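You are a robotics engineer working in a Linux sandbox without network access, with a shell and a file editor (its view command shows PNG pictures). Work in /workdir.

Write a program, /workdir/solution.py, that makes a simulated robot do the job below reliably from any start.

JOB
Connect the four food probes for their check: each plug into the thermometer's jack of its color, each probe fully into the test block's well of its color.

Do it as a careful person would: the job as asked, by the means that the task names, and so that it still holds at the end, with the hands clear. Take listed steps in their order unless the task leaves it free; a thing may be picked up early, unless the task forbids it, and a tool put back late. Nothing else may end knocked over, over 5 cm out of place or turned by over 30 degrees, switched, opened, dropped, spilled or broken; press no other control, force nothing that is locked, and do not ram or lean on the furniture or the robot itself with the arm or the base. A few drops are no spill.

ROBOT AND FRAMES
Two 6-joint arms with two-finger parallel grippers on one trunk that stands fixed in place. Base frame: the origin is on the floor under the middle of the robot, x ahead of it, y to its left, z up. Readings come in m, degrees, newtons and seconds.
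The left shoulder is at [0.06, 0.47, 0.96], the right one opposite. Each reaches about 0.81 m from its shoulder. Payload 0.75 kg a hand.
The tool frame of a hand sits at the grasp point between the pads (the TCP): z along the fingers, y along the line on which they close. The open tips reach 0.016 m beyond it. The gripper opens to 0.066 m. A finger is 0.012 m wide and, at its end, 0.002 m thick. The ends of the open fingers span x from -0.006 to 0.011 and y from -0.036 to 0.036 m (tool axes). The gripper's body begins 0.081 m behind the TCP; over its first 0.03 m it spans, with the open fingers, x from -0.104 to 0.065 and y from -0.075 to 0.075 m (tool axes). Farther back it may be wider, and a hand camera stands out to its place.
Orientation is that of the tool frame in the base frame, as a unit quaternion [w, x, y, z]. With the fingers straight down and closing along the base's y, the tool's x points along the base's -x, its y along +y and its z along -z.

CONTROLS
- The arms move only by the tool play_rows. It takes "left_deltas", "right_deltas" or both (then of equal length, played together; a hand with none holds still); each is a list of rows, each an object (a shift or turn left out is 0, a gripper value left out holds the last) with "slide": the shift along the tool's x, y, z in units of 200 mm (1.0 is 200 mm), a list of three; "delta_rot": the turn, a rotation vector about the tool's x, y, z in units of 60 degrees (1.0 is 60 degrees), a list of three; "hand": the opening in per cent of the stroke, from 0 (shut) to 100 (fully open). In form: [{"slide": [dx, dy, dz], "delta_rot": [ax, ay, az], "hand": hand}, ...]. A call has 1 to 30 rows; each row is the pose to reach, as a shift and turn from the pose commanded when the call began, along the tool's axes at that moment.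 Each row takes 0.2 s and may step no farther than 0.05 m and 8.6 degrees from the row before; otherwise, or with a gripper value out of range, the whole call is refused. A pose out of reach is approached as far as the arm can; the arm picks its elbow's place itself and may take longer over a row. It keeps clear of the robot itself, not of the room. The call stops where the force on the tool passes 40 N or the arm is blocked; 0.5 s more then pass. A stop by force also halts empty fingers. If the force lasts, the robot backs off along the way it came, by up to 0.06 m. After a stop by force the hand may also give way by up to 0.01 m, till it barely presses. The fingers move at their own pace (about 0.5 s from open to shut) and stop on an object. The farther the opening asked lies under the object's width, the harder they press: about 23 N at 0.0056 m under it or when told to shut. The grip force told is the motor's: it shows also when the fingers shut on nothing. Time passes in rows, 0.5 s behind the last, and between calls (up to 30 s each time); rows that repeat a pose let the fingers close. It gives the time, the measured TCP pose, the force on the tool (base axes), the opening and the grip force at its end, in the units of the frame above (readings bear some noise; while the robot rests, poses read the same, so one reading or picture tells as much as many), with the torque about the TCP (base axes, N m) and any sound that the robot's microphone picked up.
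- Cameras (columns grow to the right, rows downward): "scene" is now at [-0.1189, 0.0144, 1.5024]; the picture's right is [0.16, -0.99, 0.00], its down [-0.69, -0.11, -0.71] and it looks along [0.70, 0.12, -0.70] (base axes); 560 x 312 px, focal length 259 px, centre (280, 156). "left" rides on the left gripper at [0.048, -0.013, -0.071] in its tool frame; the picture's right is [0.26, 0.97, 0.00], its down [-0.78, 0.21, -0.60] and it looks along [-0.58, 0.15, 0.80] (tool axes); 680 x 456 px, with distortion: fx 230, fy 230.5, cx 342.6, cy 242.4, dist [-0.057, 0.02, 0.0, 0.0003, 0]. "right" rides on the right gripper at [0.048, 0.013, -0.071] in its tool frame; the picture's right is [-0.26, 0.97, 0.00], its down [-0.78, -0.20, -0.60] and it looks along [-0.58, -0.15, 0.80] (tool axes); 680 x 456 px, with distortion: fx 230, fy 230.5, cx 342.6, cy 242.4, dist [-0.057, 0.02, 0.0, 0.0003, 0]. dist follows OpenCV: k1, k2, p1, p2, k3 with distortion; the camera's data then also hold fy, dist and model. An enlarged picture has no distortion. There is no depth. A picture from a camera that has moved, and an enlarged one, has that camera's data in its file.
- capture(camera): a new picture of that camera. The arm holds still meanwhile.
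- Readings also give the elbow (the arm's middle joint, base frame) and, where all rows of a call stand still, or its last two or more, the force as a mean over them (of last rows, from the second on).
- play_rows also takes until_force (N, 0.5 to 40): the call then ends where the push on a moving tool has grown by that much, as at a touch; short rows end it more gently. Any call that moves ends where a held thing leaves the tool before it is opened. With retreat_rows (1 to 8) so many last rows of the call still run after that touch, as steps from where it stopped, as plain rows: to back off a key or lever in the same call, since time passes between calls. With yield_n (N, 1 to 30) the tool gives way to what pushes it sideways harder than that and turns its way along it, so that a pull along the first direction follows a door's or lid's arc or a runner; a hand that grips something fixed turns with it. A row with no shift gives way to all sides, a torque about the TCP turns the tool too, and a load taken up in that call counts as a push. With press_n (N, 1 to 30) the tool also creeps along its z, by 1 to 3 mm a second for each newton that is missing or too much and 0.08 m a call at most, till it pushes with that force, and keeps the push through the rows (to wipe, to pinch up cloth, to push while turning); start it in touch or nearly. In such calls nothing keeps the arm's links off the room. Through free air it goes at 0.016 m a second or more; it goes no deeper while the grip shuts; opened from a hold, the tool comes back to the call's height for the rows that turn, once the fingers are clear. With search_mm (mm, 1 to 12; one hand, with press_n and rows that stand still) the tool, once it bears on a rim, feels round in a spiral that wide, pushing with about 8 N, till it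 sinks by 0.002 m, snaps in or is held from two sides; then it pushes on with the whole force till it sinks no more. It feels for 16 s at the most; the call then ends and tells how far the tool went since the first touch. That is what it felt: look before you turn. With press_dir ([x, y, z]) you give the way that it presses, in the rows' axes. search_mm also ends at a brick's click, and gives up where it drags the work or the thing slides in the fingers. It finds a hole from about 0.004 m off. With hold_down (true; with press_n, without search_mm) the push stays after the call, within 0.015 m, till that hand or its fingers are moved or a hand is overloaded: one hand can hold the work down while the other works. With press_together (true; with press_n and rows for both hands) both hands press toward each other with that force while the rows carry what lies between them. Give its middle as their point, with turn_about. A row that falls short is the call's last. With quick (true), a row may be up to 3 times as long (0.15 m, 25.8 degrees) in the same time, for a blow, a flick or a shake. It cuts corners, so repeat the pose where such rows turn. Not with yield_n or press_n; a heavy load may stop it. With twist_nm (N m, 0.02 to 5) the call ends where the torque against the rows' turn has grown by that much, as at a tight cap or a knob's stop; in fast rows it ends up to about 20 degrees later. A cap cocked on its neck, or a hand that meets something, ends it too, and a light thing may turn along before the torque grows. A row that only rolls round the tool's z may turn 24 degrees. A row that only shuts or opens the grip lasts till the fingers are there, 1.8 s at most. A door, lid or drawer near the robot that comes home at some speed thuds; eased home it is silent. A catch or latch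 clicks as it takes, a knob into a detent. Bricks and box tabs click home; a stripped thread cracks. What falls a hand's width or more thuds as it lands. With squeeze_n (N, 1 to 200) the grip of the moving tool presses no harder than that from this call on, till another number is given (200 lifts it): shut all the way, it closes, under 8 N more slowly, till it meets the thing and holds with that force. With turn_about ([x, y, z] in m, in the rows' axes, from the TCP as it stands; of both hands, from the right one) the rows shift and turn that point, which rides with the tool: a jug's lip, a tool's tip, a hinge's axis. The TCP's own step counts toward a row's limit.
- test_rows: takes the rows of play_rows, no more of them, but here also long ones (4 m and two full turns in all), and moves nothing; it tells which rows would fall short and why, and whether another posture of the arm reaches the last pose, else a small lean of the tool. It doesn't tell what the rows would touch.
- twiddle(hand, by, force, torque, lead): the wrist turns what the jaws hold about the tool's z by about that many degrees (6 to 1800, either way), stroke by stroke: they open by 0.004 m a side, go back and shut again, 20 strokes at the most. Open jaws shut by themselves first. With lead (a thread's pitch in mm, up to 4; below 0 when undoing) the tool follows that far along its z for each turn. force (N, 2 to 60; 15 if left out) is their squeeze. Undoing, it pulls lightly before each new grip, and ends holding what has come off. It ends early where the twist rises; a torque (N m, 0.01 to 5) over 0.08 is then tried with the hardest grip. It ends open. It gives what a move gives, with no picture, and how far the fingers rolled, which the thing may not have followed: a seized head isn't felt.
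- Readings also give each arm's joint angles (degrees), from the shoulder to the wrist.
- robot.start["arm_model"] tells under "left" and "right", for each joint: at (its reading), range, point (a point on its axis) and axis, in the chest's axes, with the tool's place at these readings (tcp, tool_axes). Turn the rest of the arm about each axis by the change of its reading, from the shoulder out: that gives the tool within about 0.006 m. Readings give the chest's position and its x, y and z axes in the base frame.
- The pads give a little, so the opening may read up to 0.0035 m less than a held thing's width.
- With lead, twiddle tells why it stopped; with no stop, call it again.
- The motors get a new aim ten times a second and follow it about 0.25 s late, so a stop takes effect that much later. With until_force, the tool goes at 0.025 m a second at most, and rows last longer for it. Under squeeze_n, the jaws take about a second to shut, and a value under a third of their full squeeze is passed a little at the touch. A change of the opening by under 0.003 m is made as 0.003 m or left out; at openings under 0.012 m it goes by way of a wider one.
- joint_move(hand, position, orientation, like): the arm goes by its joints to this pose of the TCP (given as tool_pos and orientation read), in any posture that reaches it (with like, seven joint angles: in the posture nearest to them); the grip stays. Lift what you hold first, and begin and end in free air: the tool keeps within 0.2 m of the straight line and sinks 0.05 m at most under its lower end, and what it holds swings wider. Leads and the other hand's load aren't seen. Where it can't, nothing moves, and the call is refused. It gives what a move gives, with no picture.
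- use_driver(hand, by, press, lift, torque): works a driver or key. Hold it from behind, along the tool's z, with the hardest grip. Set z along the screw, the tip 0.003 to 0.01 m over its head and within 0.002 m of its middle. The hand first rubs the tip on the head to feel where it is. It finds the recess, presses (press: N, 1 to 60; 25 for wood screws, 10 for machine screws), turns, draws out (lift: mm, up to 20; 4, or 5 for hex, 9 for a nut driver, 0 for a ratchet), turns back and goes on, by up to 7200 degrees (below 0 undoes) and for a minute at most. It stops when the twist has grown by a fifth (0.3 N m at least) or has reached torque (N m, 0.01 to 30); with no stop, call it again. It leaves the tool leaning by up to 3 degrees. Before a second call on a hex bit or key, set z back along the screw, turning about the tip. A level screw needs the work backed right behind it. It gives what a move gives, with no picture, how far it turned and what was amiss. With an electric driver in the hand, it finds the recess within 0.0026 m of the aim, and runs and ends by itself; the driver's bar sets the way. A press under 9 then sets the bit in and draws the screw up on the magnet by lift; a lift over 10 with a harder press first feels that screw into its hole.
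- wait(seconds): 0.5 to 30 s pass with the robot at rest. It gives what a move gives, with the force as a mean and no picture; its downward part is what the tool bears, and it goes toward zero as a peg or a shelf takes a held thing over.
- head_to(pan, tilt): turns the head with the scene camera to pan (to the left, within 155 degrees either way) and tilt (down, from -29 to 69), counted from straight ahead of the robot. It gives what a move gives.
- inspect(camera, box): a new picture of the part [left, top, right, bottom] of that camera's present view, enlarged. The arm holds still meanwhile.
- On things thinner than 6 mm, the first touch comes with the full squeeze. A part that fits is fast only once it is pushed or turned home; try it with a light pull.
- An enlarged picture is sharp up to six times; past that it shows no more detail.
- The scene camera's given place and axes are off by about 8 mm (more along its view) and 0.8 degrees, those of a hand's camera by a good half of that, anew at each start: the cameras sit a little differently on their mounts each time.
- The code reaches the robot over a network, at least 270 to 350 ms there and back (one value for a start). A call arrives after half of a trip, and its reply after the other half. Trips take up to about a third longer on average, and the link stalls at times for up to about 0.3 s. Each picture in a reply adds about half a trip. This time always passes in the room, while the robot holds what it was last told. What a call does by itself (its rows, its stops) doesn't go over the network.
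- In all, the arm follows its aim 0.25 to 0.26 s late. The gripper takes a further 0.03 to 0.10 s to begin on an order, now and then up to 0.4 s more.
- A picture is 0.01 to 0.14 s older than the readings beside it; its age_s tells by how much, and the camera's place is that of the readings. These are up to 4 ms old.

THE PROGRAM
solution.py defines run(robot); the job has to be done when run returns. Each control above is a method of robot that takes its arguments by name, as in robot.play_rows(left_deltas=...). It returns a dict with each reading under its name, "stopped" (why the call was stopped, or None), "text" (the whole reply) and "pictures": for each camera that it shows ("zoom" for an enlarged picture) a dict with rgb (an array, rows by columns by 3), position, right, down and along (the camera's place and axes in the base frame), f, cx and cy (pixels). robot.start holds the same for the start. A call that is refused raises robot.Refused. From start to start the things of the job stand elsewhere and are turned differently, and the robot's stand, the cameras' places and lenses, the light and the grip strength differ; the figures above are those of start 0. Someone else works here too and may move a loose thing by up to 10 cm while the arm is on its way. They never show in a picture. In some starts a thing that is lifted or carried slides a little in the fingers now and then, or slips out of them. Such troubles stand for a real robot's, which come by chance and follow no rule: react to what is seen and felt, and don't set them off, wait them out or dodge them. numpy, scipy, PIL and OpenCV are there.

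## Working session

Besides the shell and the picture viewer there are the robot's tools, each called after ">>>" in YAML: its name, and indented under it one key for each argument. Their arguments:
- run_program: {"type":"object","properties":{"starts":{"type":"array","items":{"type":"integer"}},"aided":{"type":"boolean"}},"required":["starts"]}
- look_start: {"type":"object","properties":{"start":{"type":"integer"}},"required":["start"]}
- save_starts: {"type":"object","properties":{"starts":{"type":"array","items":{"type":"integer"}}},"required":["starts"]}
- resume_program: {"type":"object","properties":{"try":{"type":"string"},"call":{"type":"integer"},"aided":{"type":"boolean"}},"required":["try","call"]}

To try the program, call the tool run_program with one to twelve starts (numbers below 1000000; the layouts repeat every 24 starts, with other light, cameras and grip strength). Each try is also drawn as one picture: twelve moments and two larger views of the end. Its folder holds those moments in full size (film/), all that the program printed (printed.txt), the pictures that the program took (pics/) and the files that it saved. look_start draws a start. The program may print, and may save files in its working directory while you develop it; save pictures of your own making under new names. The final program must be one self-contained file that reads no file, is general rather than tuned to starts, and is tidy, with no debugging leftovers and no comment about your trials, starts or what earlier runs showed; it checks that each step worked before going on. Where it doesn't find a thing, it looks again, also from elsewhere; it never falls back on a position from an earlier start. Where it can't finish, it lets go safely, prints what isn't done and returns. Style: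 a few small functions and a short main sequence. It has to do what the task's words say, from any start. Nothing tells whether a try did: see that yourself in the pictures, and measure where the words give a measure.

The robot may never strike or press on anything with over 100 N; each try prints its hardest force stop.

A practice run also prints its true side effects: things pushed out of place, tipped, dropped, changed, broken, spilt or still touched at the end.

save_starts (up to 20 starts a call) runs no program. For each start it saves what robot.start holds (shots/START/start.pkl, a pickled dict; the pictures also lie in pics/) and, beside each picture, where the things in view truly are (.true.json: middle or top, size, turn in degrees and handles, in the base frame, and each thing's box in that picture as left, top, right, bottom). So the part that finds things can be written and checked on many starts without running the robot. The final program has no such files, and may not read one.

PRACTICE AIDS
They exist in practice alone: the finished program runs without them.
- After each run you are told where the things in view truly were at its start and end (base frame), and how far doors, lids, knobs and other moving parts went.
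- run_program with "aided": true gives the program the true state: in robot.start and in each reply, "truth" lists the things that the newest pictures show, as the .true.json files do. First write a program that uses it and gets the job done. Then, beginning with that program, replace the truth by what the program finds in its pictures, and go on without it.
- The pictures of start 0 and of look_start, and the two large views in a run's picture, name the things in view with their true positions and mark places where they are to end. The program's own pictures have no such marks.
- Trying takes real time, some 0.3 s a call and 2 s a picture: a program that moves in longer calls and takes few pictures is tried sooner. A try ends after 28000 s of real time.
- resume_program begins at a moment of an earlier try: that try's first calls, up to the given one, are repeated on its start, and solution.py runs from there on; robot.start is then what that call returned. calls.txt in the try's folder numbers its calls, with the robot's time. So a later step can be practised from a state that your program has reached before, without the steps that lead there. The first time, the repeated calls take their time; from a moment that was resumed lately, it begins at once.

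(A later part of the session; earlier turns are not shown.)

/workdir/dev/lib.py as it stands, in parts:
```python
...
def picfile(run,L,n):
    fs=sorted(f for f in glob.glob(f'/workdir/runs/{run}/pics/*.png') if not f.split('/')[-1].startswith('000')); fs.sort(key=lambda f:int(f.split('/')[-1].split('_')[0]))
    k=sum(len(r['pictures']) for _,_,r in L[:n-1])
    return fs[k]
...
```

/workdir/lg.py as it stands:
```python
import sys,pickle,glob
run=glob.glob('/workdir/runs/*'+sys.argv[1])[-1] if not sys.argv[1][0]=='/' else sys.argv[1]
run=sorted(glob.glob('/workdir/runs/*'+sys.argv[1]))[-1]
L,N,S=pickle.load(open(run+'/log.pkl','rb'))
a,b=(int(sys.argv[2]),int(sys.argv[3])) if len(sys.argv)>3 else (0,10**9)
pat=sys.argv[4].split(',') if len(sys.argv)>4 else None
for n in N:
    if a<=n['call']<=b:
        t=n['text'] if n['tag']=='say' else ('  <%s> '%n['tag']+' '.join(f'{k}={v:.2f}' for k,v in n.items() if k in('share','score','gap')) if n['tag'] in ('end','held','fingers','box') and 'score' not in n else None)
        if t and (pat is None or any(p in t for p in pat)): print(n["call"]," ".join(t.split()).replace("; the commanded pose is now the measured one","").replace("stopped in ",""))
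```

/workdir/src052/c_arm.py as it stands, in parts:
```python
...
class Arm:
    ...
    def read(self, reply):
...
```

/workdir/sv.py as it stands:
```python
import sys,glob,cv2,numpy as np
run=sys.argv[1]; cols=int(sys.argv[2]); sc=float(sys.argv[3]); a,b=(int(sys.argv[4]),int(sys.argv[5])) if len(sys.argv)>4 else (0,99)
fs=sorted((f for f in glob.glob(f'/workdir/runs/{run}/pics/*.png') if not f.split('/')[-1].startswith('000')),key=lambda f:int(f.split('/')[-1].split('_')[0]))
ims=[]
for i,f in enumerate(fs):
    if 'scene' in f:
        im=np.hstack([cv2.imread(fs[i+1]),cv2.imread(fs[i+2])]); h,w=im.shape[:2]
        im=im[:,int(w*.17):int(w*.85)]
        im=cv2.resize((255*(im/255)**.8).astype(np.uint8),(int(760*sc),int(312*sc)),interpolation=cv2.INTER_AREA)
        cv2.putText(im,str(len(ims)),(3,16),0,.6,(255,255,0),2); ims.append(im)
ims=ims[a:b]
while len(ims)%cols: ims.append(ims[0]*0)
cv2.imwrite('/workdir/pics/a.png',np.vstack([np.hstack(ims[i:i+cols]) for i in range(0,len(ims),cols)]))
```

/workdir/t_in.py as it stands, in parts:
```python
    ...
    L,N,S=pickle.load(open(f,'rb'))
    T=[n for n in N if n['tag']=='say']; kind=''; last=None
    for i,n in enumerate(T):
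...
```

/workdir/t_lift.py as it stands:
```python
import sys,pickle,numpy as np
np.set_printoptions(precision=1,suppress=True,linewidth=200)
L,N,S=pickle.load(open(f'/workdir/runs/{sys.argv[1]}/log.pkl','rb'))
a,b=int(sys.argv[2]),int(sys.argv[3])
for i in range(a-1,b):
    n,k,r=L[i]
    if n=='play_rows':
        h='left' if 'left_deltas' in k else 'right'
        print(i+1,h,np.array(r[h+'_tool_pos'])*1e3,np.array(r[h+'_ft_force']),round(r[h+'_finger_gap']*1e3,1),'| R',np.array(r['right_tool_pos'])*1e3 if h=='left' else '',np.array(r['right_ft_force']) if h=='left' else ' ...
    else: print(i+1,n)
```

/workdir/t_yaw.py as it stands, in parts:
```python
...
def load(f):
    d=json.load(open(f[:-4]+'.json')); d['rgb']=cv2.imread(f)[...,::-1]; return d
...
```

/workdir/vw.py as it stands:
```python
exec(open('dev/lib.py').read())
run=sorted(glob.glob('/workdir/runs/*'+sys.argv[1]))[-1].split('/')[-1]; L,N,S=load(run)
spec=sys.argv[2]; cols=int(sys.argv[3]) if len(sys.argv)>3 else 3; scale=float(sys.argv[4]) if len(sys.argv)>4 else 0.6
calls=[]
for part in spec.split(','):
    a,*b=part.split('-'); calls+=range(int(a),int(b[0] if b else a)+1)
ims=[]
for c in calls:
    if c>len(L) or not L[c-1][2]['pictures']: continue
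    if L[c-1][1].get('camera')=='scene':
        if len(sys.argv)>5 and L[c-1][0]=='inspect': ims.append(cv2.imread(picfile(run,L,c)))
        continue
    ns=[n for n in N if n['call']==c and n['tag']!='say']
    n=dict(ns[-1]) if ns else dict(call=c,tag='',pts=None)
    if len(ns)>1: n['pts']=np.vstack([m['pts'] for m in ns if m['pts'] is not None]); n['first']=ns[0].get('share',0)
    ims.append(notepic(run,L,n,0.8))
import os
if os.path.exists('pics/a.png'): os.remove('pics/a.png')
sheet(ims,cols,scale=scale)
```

```bash
cd /workdir && python3 - <<'EOF'
import pickle,glob
print(len(glob.glob('/workdir/runs/*/log.pkl')))
L,N,S=pickle.load(open('/workdir/runs/053_start500/log.pkl','rb'))
for n in N:
    if 76<=n['call']<=91: print(n['call'],n['tag'],repr(n.get('text'))[:80])
EOF
```

```text
154
76 socket None
76 pin None
76 say 'pin [-2.2 -1.1  3.4] [-15.    0.4   0. ] slip [ 0.2  0.  -0.1] [ 0.   0.6 -0.2]
76 say 'miss [ 0.  -2.7  2.3]'
78 socket None
78 pin None
78 say 'pin [-6.2  0.9  3.7] [-15.4  -0.6   0.1] slip [-0.  -0.   0.2] [-0.1 -0.6  0. ]
78 say 'miss [ 0.  -0.7  0.8]'
80 say 'push [ 0.6 -0.6 -0.6] [-1.5  2.8 -0.8]  0.042'
81 say 'push [ 0.9 -0.7 -0.4] [-3.3  2.3 -1.5]  0.042'
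82 say 'push [ 1.3 -1.2  0. ] [-2.8 -0.5 -0.5]  0.041'
83 say 'push [ 4.2 -1.4 -0.4] [-4.2  0.9 -2.3]  0.041'
84 say 'push [ 5.4 -1.8 -0.4] [-4.2  1.9 -2. ]  0.04'
85 say 'push [ 5.9 -2.1 -0.4] [-4.9  3.4 -1. ]  0.039'
86 say 'push [ 7.7 -2.2 -0.2] [-6.4  1.2 -1.7]  0.039'
87 socket None
87 pin None
87 say 'pin [ 3.  -0.5 -0.4] [-15.2  -0.7  -0.6] slip [ 0. -0. -0.] [ 0.  -0.2 -0.1] 0.
88 say 'ease [ 7.7 -2.6 -0.2] [-2.1  5.1 -1.6]'
91 socket None
91 pin None
91 say 'pin [-4.   1.1  4.9] [-15.1  -0.2   0.1] slip [-0.  -0.   0.2] [-0.  -0.1 -0.1]
91 say 'miss [ 0.  -1.7  2.8]'
```

```bash
cd /workdir && sed -i "s/T=\[n for n in N if n\['tag'\]=='say'\]/T=[n for n in N if n['tag']=='say' and n['text'].split()[0] not in('push','ease','thrust')]/" t_in.py && python3 t_in.py | head -90
```

```text
513
plug 277 [  0   1   2   1   7  15   5   7   6   7 106 120]
 shortfall of first move [-1.3 -0.4  0.9] lost [-0.5  0.2  0.8]
   037_start146 137 [ 1.6 -0.4 -1.4 -7.7  7.5  2.1]
   037_start149 61 [ 1.5 -0.9 -0.5 -6.5  5.7  2.6]
   037_start154 113 [ 0.9 -3.3  0.9 -7.1  7.4  1.5]
   039_start158 101 [ 1.8 -0.8 -0.4 -7.2  7.   2.6]
   039_start158 109 [ 1.6 -1.  -0.4 -6.6  5.6  2.7]
   039_start161 163 [ 0.4  4.5 -0.4 -8.5  9.5  0.3]
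   044_start196 65 [ 1.2 -3.7  1.  -7.6  7.   1.9]
   044_start198 102 [ 1.2 -0.7 -0.7 -7.7  8.   0.7]
   044_start225 102 [ 1.  -1.1 -1.1 -6.9  7.2  1.3]
   044_start225 114 [ 0.7 -1.3  0.5 -6.6  7.4  0.7]
   044_start225 126 [ 0.7  0.7 -0.8 -6.9  7.8  0.5]
   044_start225 138 [ 0.6 -0.2 -0.1 -6.2  5.9  1.6]
   044_start225 148 [ 1.1  0.4  3.4 -6.6  7.   1.5]
   044_start267 171 [ 1.5 -0.4 -1.2 -7.   8.4  0.8]
   044_start291 174 [ 1.8 -0.7 -0.9 -7.8  8.1  1.9]
   047_start315 136 [ 1.9 -0.6 -0.9 -7.6  8.1  1.3]
   050_start488 661 [-1.8 -0.1 -0.6 -8.3  9.   8.2]
   050_start488 678 [ 1.   0.   0.9 -6.3  7.2  7.2]
   050_start488 692 [ 3.5  0.8 -0.4 -7.2  7.4  7.1]
   050_start488 706 [ 3.7  0.3  0.8 -7.   6.9  8.3]
   050_start488 721 [ 0.9  0.4  0.6 -6.   3.8  7.1]
   053_start492 114 [ 1.2 -1.3 -1.  -7.9  7.4  2.1]
   053_start495 61 [ 1.2 -4.4 -1.3 -8.1  9.3  0.4]
   053_start495 116 [ 1.9 -0.9 -0.4 -7.8  7.4  2.6]
   053_start498 100 [ 0.3 -3.5 -3.1 -8.3  7.8  0.3]
   053_start500 58 [-0.7 -1.8  0.3 -8.7  7.8  0.4]
   053_start500 72 [ 2.7 -0.5 -0.3 -6.1  5.6  8.3]
   053_start500 87 [ 3.  -0.5 -0.4 -6.2  4.6  7.7]
   053_start500 106 [ 3.  -0.5 -0.3 -7.5  6.2  7.8]
   053_start500 124 [ 3.1 -0.6 -0.3 -6.9  5.4  7.2]
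   053_start500 141 [ 3.6 -0.6 -0.3 -5.6  4.1  7.3]
   053_start500 159 [ 3.1 -0.8 -0.3 -6.9  5.2  9. ]
   053_start500 303 [ 2.4 -0.5 -0.6 -7.1  5.7  4.2]
   053_start500 321 [-2.  -3.3  2.6 -5.9  2.2  7.2]
   053_start500 334 [ 2.3 -0.4 -0.6 -7.6  7.7  3.1]
   053_start500 349 [ 2.6 -0.4 -0.6 -7.8  5.3  9.3]
   053_start500 368 [ 2.1 -0.4 -0.6 -3.8  1.2  9.8]
   053_start500 385 [-2.5 -3.   2.3 -7.2  2.2  7.1]
probe 236 [  0   0   0   0   0   4   2   0   0   0  54 176]
 shortfall of first move [-1.5 -0.5  0.6] lost [-0.6  0.   0.7]
   037_start150 299 [ 1.6  0.9 -0.7 -5.1  4.4  3.1]
   037_start153 347 [ 1.5  0.7 -0.9 -7.1  7.5  2. ]
   037_start153 356 [ 2.   0.2 -0.3 -6.8  6.8  2.1]
   039_start161 320 [ 1.  -1.6 -1.5 -5.8  5.3  1.7]
   044_start209 386 [ 2.5 -0.3 -0.7 -7.1  8.   2.1]
   047_start315 254 [ 1.7  0.3 -1.5 -7.9  7.7  3. ]
```

```bash
cd /workdir && python3 lg.py 053_start500 0 740 "rest,plan,TROUBLE" | cut -c1-110; python3 t_lift.py 053_start500 9 27 | cut -c1-70; python3 t_lift.py 053_start500 52 72 | cut -c1-70;  python3 t_lift.py 053_start500 147 160 | cut -c1-70; python3 sv.py 053_start500 2 0.9 0 8
```

```text
6 rest plug -inf -2 False [-0.005, -0.001, -0.008]
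31 rest plug 0.0115 1 False [-0.005, -0.001, -0.008]
31 plan blue plug left 18 26 [0. 0. 0.] [-20. 0. 0.] at [-30.4 279.2 -23.5] [ 0. 0. 80.1]
168 TROUBLE blue plug its pin does not find the hole
173 rest plug -0.0005 -3 False [-0.005, -0.001, -0.008]
197 rest plug 0.0113 1 False [-0.005, -0.001, -0.008]
197 plan blue plug right 15 13 [0. 0. 0.] [10. 0. 0.] at [-90.5 -46.8 -23.5] [ 0. 0. -15.9]
226 TROUBLE blue plug it does not sit well in the fingers
231 rest plug 0.005 1 False [-0.005, -0.001, -0.008]
231 plan blue plug right 12 10 [0. 0. 0.] [10. 0. 0.] at [-107.2 -44.5 -23.5] [ 0. 0. -18.9]
277 rest plug 0.0049 1 False [-0.005, -0.001, -0.008]
277 plan green plug left 24 12 [0. 0. 0.] [0. 0. 0.] at [-26.3 160.6 -23.5] [ 0. 0. 83.1]
423 rest plug 0.0049 1 False [-0.005, -0.001, -0.008]
423 plan yellow plug left 15 3 [0. 0. 0.] [0. 0. 0.] at [-185.5 80.6 -23.5] [ 0. 0. 89.1]
445 TROUBLE yellow plug it does not sit well in the fingers
450 rest plug 0.0049 1 False [-0.005, -0.001, -0.008]
450 plan yellow plug left 15 3 [0. 0. 0.] [0. 0. 0.] at [-94.3 28.7 -23.5] [ 0. 0. 17.1]
492 rest plug 0.0049 1 False [-0.005, -0.001, -0.008]
492 plan red plug left 12 0 [0. 0. 0.] [0. 0. 0.] at [-106.5 76.6 -23.5] [ 0. 0. 71.1]
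537 rest probe -inf 3 False [-0.005, 0.007, -0.016, 0.001, -0.011]
562 rest probe 0.013 1 False [-0.005, 0.007, -0.016, 0.001, -0.011]
562 plan green probe right 12 0 [0. 0. 0.] [0. 0. 0.] at [-59.9 -99.7 -23. ] [ -0. -0. -99.9]
605 rest probe 0.005 1 False [-0.005, 0.007, -0.016, 0.001, -0.011]
605 plan red probe right 12 0 [0. 0. 0.] [0. 0. 0.] at [-93.2 -80.2 -23. ] [ 0. 0. -84.9]
647 rest probe 0.005 1 False [-0.005, 0.007, -0.016, 0.001, -0.011]
647 plan blue probe right 12 0 [0. 0. 0.] [0. 0. 0.] at [-206.8 -7.2 -23. ] [ -0. -0. -102.9]
691 rest probe 0.005 1 False [-0.005, 0.007, -0.016, 0.001, -0.011]
691 plan yellow probe right 12 0 [0. 0. 0.] [0. 0. 0.] at [-174.6 -86.3 -23. ] [ 0. 0. -87.9]
9 left [403.5  38.9 980.5] [ 3.2 -6.  -0.7] 66.0 | R [ 246.4 -521.2 11
10 inspect
11 left [403.3  38.8 980.8] [ 2.9 -3.8 -1.2] 0.0 | R [ 246.4 -521.2 11
12 left [419.4  33.1 974.3] [-1.9  1.8  0.6] 0.0 | R [ 246.4 -521.2 11
13 left [421.8  31.2 963.7] [-0.1 -0.6  2. ] 0.0 | R [ 246.4 -521.2 11
14 left [453.6  34.  955.5] [-2.9  4.4 -0.4] 0.0 | R [ 246.4 -521.2 11
15 left [459.3  34.3 955.9] [-2.8  4.6 -1. ] 0.0 | R [ 246.4 -521.2 11
16 left [462.4  33.2 955.4] [-5.   5.1 -0.8] 0.0 | R [ 246.3 -521.2 11
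17 left [462.8  30.7 954.8] [-7.3  3.9  1. ] 0.0 | R [ 246.3 -521.2 11
18 left [464.   30.2 956.2] [-8.1  4.3 -0.1] 0.0 | R [ 246.3 -521.2 11
19 left [469.5  33.6 956.8] [-10.8   4.6  -1.6] 0.0 | R [ 246.3 -521.2
20 left [472.4  30.7 955.2] [-10.3   4.   -0.5] 0.0 | R [ 246.3 -521.2
21 left [473.2  29.3 954.2] [-13.8   4.9   0.1] 0.0 | R [ 246.3 -521.2
22 left [473.3  28.8 954.4] [-14.2   3.2  -0.3] 0.0 | R [ 246.3 -521.2
23 left [473.3  28.8 954.4] [-14.6   3.7  -0.2] 0.0 | R [ 246.3 -521.2
24 left [473.3  28.8 954.4] [-16.7   1.2  -0.1] 0.0 | R [ 246.3 -521.3
25 left [472.8  28.  954.1] [-3.7  3.5  0.8] 0.0 | R [ 246.3 -521.3 11
26 left [ 428.    28.5 1018.9] [ 0.9 -0.2 -2.5] 0.0 | R [ 246.3 -521.3
27 left [ 238.3  514.4 1147.5] [-0.3  0.5 -1.4] 0.0 | R [ 246.3 -521.3
52 inspect
53 left [446.9 -32.9 950.5] [-6.5  9.1 -1.7] 11.7 | R [ 246.2 -521.3 1
54 left [447.  -33.  950.6] [-9.2 11.4  1.5] 11.7 | R [ 246.2 -521.3 1
55 left [447.1 -33.2 950.7] [-11.8  10.7   1.7] 11.7 | R [ 246.2 -521.
56 left [447.3 -33.2 950.7] [-12.6   9.9   1. ] 11.7 | R [ 246.2 -521.
57 left [447.3 -33.2 950.7] [-17.3  13.4   0.6] 11.7 | R [ 246.2 -521.
58 inspect
59 left [450.7 -32.4 949.3] [-3.9  4.1  0.8] 12.0 | R [ 246.2 -521.3 1
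60 left [446.5 -30.4 949.1] [ 7.9 -9.7  1.1] 11.7 | R [ 246.2 -521.3 1
61 left [439.3 -31.7 954.2] [-5.7  7.4 -1.2] 11.7 | R [ 246.2 -521.3 1
62 inspect
63 left [436.2 -25.5 954. ] [-4.5  7.5 -2.5] 11.7 | R [ 246.2 -521.3 1
64 inspect
65 left [441.8 -27.7 950.4] [-4.3  4.7 -0.2] 11.7 | R [ 246.2 -521.3 1
66 left [442.3 -27.8 950.5] [-6.2  7.9 -2.1] 11.7 | R [ 246.2 -521.3 1
67 left [442.9 -27.9 950.6] [-3.9  1.7  0.5] 11.7 | R [ 246.2 -521.3 1
68 left [444.1 -27.8 950.4] [-9.   7.6 -0.7] 11.7 | R [ 246.2 -521.3 1
69 left [444.4 -27.9 950.4] [-7.7  5.8 -1.2] 11.7 | R [ 246.2 -521.3 1
70 left [448.3 -28.  950.4] [-8.   4.2 -3.5] 11.7 | R [ 246.2 -521.3 1
71 left [450.1 -28.8 950.3] [-9.4  7.  -0.1] 11.7 | R [ 246.2 -521.3 1
72 inspect
147 inspect
148 left [439.3 -19.6 950.1] [-5.4  5.8 -1.1] 11.7 | R [ 246.2 -521.3 
149 left [439.8 -19.8 950.1] [-5.   6.6 -0.5] 11.7 | R [ 246.2 -521.3 
150 left [441.7 -20.4 950.1] [-5.9  3.8  0. ] 11.7 | R [ 246.2 -521.3 
151 left [442.1 -20.7 950. ] [-7.5  7.7  0.4] 11.7 | R [ 246.2 -521.3 
152 left [442.8 -20.9 950.1] [-5.3  3.4 -1.2] 11.7 | R [ 246.2 -521.3 
153 left [443.3 -21.3 950. ] [-6.3  7.8  0.5] 11.7 | R [ 246.2 -521.3 
154 left [444.1 -21.5 950.1] [-5.7  3.7 -0.6] 11.7 | R [ 246.2 -521.3 
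155 left [444.2 -21.8 950.1] [-6.9  7.3 -0.4] 11.7 | R [ 246.2 -521.3 
156 left [445.5 -22.3 950.3] [-8.   6.6 -1. ] 11.7 | R [ 246.2 -521.3 
157 left [445.6 -22.3 950.3] [-7.5  5.7 -1.2] 11.7 | R [ 246.2 -521.3 
158 left [448.3 -22.2 950.1] [-2.8 -3.5 -1.2] 11.7 | R [ 246.2 -521.3 
159 inspect
160 left [448.9 -23.4 950.1] [-8.   9.4 -0.7] 11.7 | R [ 246.2 -521.3 
```

View /workdir/pics/a.png

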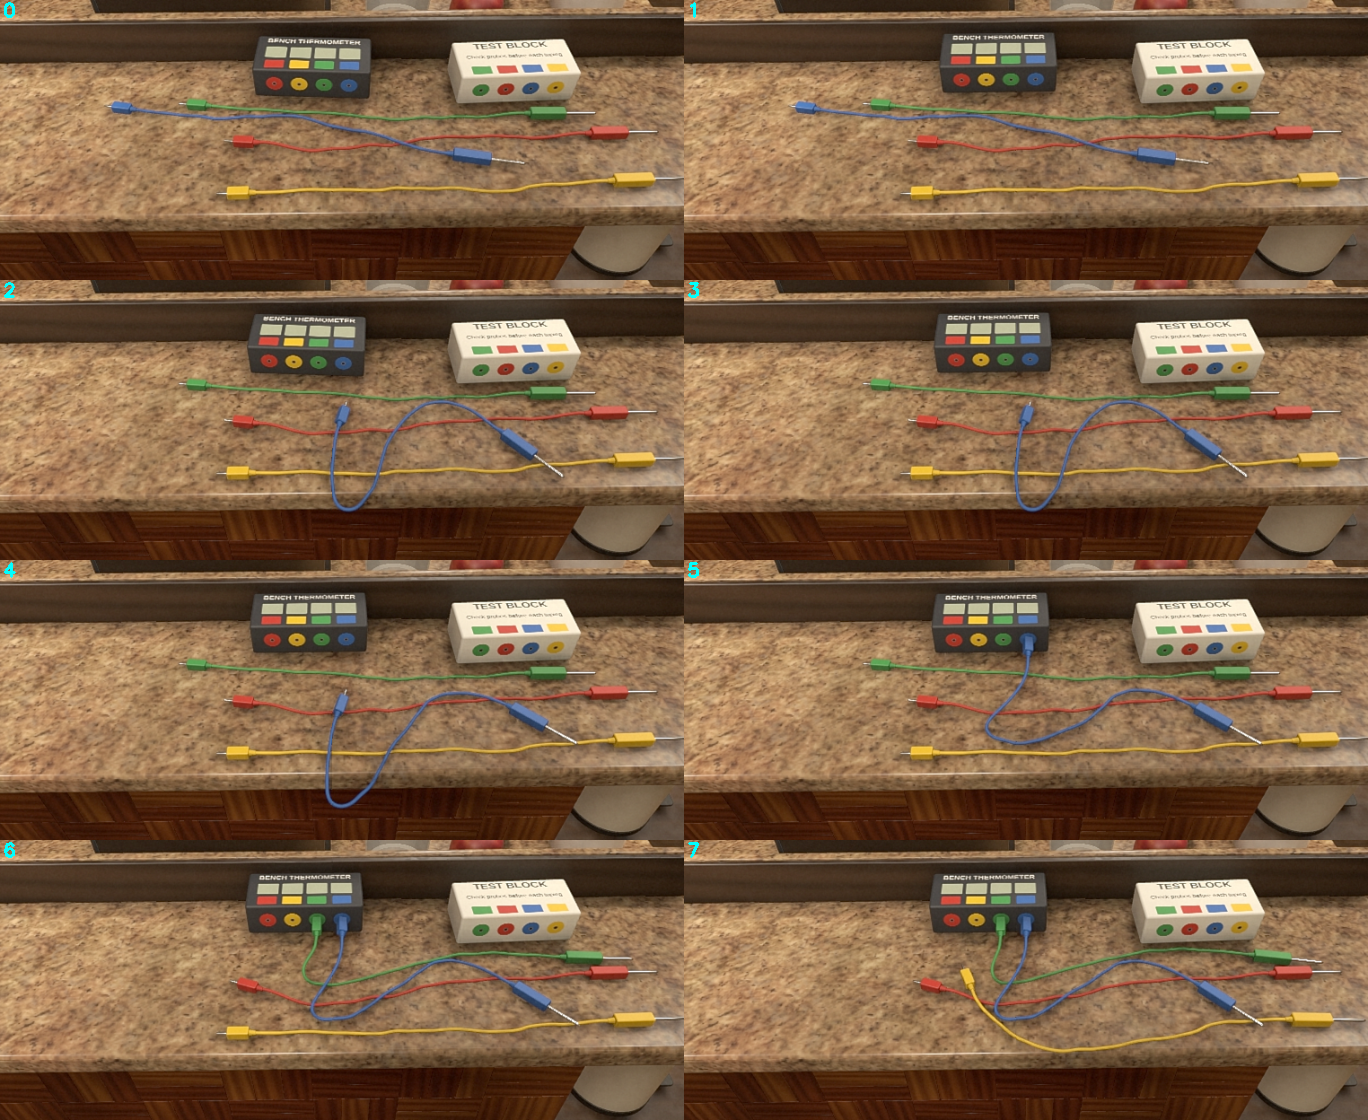

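```bash
cd /workdir && cat > t_tips.py <<'EOF'
import pickle,glob,re,numpy as np
rows=[]
for f in sorted(glob.glob('/workdir/runs/*/log.pkl')):
    run=f.split('/')[-2]
    if int(run[:3])<33: continue
    L,N,S=pickle.load(open(f,'rb'))
    T=[n for n in N if n['tag']=='say']
    for i,n in enumerate(T):
        t=n['text'].split()
        if t[0]=='plan': kind=t[2]; hand=t[3]
        if t[0]=='tips':
            nx=T[i+1]['text'] if i+1<len(T) else ''
            rows.append((run,n['call'],kind,hand,float(t[1]),float(t[2]),nx[:60] if 'TROUBLE' in nx else ''))
u=np.array([r[5] for r in rows]); print(len(u),np.histogram(u,np.arange(-14,8))[0],np.arange(-14,8))
for r in rows:
    if r[5]<-7.6 or r[5]>1.5: print(r)
EOF
python3 t_tips.py; python3 vw.py 053_start500 8,43,289,439,440,441,442 4 0.6
```

```text
1273 [  0   0   0   0   1   5   5   9 321 602 248  56   9   4   2   6   2   1
   0   0   1] [-14 -13 -12 -11 -10  -9  -8  -7  -6  -5  -4  -3  -2  -1   0   1   2   3
   4   5   6   7]
('033_start104', 409, 'probe', 'right', 5.4, 1.7, '')
('033_start104', 412, 'probe', 'right', 5.4, 1.7, '')
('034_start114', 374, 'probe', 'right', -12.6, -9.5, '')
('034_start114', 377, 'probe', 'right', -13.9, -15.5, '')
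('047_start291', 309, 'probe', 'right', -11.4, 7.0, '')
('047_start291', 335, 'probe', 'right', 7.9, -7.9, '')
('053_start496', 48, 'plug', 'right', -5.2, 2.1, '')
('053_start496', 51, 'plug', 'right', -5.7, 2.2, '')
('053_start500', 43, 'plug', 'left', -2.2, -8.4, '')
('053_start500', 219, 'plug', 'right', 0.5, 3.2, '')
('053_start500', 289, 'plug', 'left', -2.3, -8.0, '')
('053_start500', 292, 'plug', 'left', -1.7, -8.5, '')
('053_start500', 435, 'plug', 'left', -2.3, -8.2, '')
('053_start500', 438, 'plug', 'left', -2.0, -8.7, '')
('053_start500', 505, 'plug', 'left', -1.4, -8.0, '')
('053_start500', 508, 'plug', 'left', -1.3, -8.2, '')
```

View /workdir/pics/a.png

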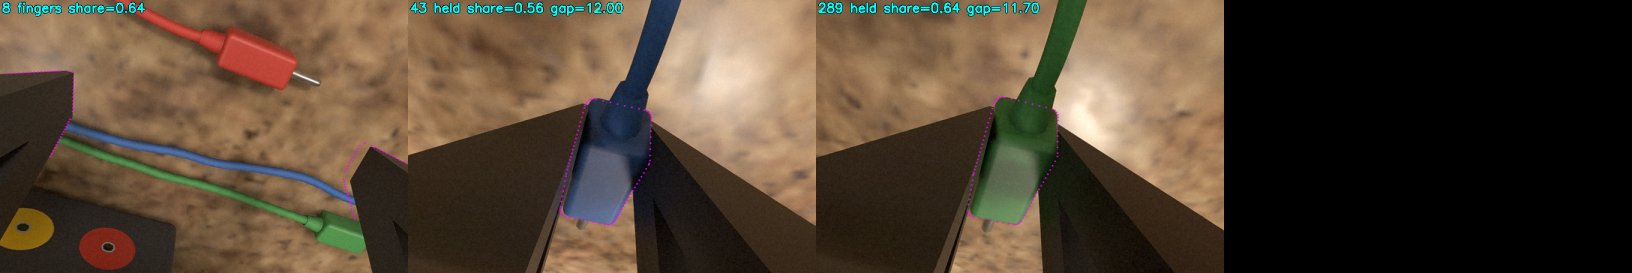

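```bash
cd /workdir && cat > t_fing.py <<'EOF'
exec(open('dev/lib.py').read())
cases=[]
for f in sorted(glob.glob('/workdir/runs/*/log.pkl')):
    run=f.split('/')[-2]
    if int(run[:3])<20: continue
    L,N,S=pickle.load(open(f,'rb'))
    for n in N:
        if n['tag']=='fingers' and 'pictures' in S:
            c=n['call']; name=L[c-1][1]['camera']
            gap=[r[name+'_finger_gap'] for _,_,r in L[:c] if name+'_finger_gap' in r][-1]
            pic=dict(L[c-1][2]['pictures']['zoom']); 
            cases.append(dict(run=run,call=c,name=name,gap=gap,pic=pic,file=picfile(run,L,c),share=n['share'],S={k:v for k,v in S.items() if k!='truth'}))
pickle.dump(cases,open('dev/fing2.pkl','wb'))
sh=np.array([c['share'] for c in cases]); print(len(sh),np.histogram(sh,np.arange(0,1.05,.05))[0])
print([(c['run'],c['name'],round(c['share'],2)) for c in cases if c['share']<.8])
EOF
python3 t_fing.py; grep -n "def find_fingertips" -A16 src/c_arm.py
```

```text
364 [  0   0   0   0   0   0   0   0   0   1 139   4   2   1   1   9  18  42  66  81]
[('020_start67', 'right', np.float64(0.66)), ('022_start76', 'right', np.float64(0.76)), ('022_start85', 'right', np.float64(0.54)), ('022_start85', 'right', np.float64(0.53)), ('022_start85', 'right', np.float64(0.52)), ('022_start85', 'right', np.float64(0.55)), ('022_start85', 'right', np.float64(0.55)), ('022_start85', 'right', np.float64(0.54)), ('022_start85', 'right', np.float64(0.55)), ('022_start85', 'right', np.float64(0.54)), ('022_start85', 'right', np.float64(0.54)), ('022_start85', 'right', np.float64(0.54)), ('022_start85', 'right', np.float64(0.53)), ('022_start85', 'right', np.float64(0.53)), ('022_start85', 'right', np.float64(0.54)), ('022_start85', 'right', np.float64(0.54)), ('022_start85', 'right', np.float64(0.54)), ('022_start85',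 'right', np.float64(0.54)), ('022_start85', 'right', np.float64(0.54)), ('022_start85', 'right', np.float64(0.53)), ('022_start85', 'right', np.float64(0.54)), ('022_start85', 'right', np.float64(0.53)), ('022_start85', 'right', np.float64(0.52)), ('022_start85', 'right', np.float64(0.55)), ('022_start85', 'right', np.float64(0.54)), ('022_start85', 'right', np.float64(0.53)), ('022_start85', 'right', np.float64(0.54)), ('022_start85', 'right', np.float64(0.54)), ('022_start85', 'right', np.float64(0.53)), ('022_start85', 'right', np.float64(0.55)), ('022_start85', 'right', np.float64(0.54)), ('022_start85', 'right', np.float64(0.54)), ('022_start85', 'right', np.float64(0.54)), ('022_start85', 'right', np.float64(0.53)), ('022_start85', 'right', np.float64(0.53)), ('022_start85', 'right', np.float64(0.54)), ('022_start85', 'right', np.float64(0.53)), ('022_start85', 'right', np.float64(0.53)), ('022_start85', 'right', np.float64(0.54)), ('022_start85', 'right', np.float64(0.53)), ('022_start85', 'right', np.float64(0.53)), ('022_start85', 'right', np.float64(0.55)), ('022_start85', 'right', np.float64(0.54)), ('022_start85', 'right', np.float64(0.55)), ('022_start85', 'right', np.float64(0.54)), ('022_start85', 'right', np.float64(0.53)), ('022_start85', 'right', np.float64(0.52)), ('022_start85', 'right', np.float64(0.54)), ('022_start85', 'right', np.float64(0.53)), ('022_start85', 'right', np.float64(0.54)), ('022_start85', 'right', np.float64(0.54)), ('022_start85', 'right', np.float64(0.53)), ('022_start85', 'right', np.float64(0.53)), ('022_start85', 'right', np.float64(0.54)), ('022_start85', 'right', np.float64(0.53)), ('022_start85', 'right', np.float64(0.53)), ('022_start85', 'right', np.float64(0.54)), ('022_start85', 'right', np.float64(0.53)), ('022_start85',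 'right', np.float64(0.54)), ('022_start85', 'right', np.float64(0.53)), ('022_start85', 'right', np.float64(0.53)), ('022_start85', 'right', np.float64(0.53)), ('022_start85', 'right', np.float64(0.54)), ('022_start85', 'right', np.float64(0.53)), ('022_start85', 'right', np.float64(0.53)), ('022_start85', 'right', np.float64(0.55)), ('022_start85', 'right', np.float64(0.53)), ('022_start85', 'right', np.float64(0.52)), ('022_start85', 'right', np.float64(0.54)), ('022_start85', 'right', np.float64(0.53)), ('022_start85', 'right', np.float64(0.52)), ('022_start85', 'right', np.float64(0.54)), ('022_start85', 'right', np.float64(0.53)), ('022_start85', 'right', np.float64(0.54)), ('022_start85', 'right', np.float64(0.53)), ('022_start85', 'right', np.float64(0.53)), ('022_start85', 'right', np.float64(0.54)), ('022_start85', 'right', np.float64(0.53)), ('022_start85', 'right', np.float64(0.52)), ('022_start85', 'right', np.float64(0.54)), ('022_start85', 'right', np.float64(0.53)), ('022_start85', 'right', np.float64(0.5)), ('022_start85', 'right', np.float64(0.55)), ('022_start85', 'right', np.float64(0.54)), ('022_start85', 'right', np.float64(0.52)), ('022_start85', 'right', np.float64(0.53)), ('022_start85', 'right', np.float64(0.54)), ('022_start85', 'right', np.float64(0.52)), ('022_start85', 'right', np.float64(0.54)), ('022_start85', 'right', np.float64(0.54)), ('022_start85', 'right', np.float64(0.5)), ('022_start85', 'right', np.float64(0.53)), ('022_start85', 'right', np.float64(0.54)), ('022_start85', 'right', np.float64(0.53)), ('022_start85', 'right', np.float64(0.54)), ('022_start85', 'right', np.float64(0.53)), ('022_start85', 'right', np.float64(0.51)), ('022_start85', 'right', np.float64(0.53)), ('022_start85', 'right', np.float64(0.53)), ('022_start85',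 'right', np.float64(0.53)), ('022_start85', 'right', np.float64(0.54)), ('022_start85', 'right', np.float64(0.53)), ('022_start85', 'right', np.float64(0.52)), ('022_start85', 'right', np.float64(0.55)), ('022_start85', 'right', np.float64(0.53)), ('022_start85', 'right', np.float64(0.52)), ('022_start85', 'right', np.float64(0.54)), ('022_start85', 'right', np.float64(0.53)), ('022_start85', 'right', np.float64(0.53)), ('022_start85', 'right', np.float64(0.54)), ('022_start85', 'right', np.float64(0.53)), ('022_start85', 'right', np.float64(0.53)), ('022_start85', 'right', np.float64(0.53)), ('022_start85', 'right', np.float64(0.54)), ('022_start85', 'right', np.float64(0.51)), ('022_start85', 'right', np.float64(0.53)), ('022_start85', 'right', np.float64(0.53)), ('022_start85', 'right', np.float64(0.51)), ('022_start85', 'right', np.float64(0.54)), ('022_start85', 'right', np.float64(0.54)), ('022_start85', 'right', np.float64(0.52)), ('022_start85', 'right', np.float64(0.54)), ('022_start85', 'right', np.float64(0.53)), ('022_start85', 'right', np.float64(0.52)), ('022_start85', 'right', np.float64(0.55)), ('022_start85', 'right', np.float64(0.53)), ('022_start85', 'right', np.float64(0.54)), ('022_start85', 'right', np.float64(0.54)), ('022_start85', 'right', np.float64(0.54)), ('022_start85', 'right', np.float64(0.54)), ('022_start85', 'right', np.float64(0.54)), ('022_start85', 'right', np.float64(0.54)), ('022_start85', 'right', np.float64(0.53)), ('022_start85', 'right', np.float64(0.53)), ('022_start85', 'right', np.float64(0.53)), ('022_start85', 'right', np.float64(0.51)), ('022_start85', 'right', np.float64(0.53)), ('022_start85', 'right', np.float64(0.53)), ('022_start85', 'right', np.float64(0.52)), ('022_start85', 'right', np.float64(0.53)), ('022_start85',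 'right', np.float64(0.53)), ('022_start85', 'right', np.float64(0.53)), ('022_start85', 'right', np.float64(0.55)), ('022_start85', 'right', np.float64(0.53)), ('022_start85', 'right', np.float64(0.53)), ('022_start85', 'right', np.float64(0.54)), ('022_start88', 'right', np.float64(0.61)), ('022_start89', 'right', np.float64(0.71)), ('024_start81', 'right', np.float64(0.78)), ('026_start80', 'right', np.float64(0.77)), ('026_start81', 'right', np.float64(0.77)), ('037_start146', 'right', np.float64(0.77)), ('037_start150', 'right', np.float64(0.79)), ('037_start154', 'left', np.float64(0.75)), ('039_start162', 'right', np.float64(0.76)), ('044_start267', 'right', np.float64(0.78)), ('053_start500', 'left', np.float64(0.64))]
172:    def find_fingertips(self):
173-        """Learns where the camera truly sits, from the open fingertips. Tells whether it saw them."""
174-        view = self.look(apply(self.pose, grid([0], (-0.035, 0.035), [0.014])), 45)
175-        view.pose, outline = self.mount, finger_outline(self.gap)
176-        marks = [("dark", points - side * 0.0007 * outs, side)
177-                 for _, points, outs in outline(view.eye) for side in (-1, 1)]
178-        guesses = [frame(shift=unit(0.016 * Z - view.eye) * depth) for depth in np.arange(-0.012, 0.013, 0.003)]
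179-        pose, _ = seek(view, marks, guesses, 0.02, 0.0008)
180-        pose, share = fit(view, outline, [pose], 0.005, 0.01, (14, 10, 6, 4, 3, 3))
181-        note("fingers", view, outline, pose, share=share)  # DEV
182-        if share > 0.5:
183-            self.mount, self.calibrated = inv(pose) @ self.mount, True
184-        return self.calibrated
185-
186-
187-class Push:
188-    """A straight push, which starts from where the arm rests."""
```

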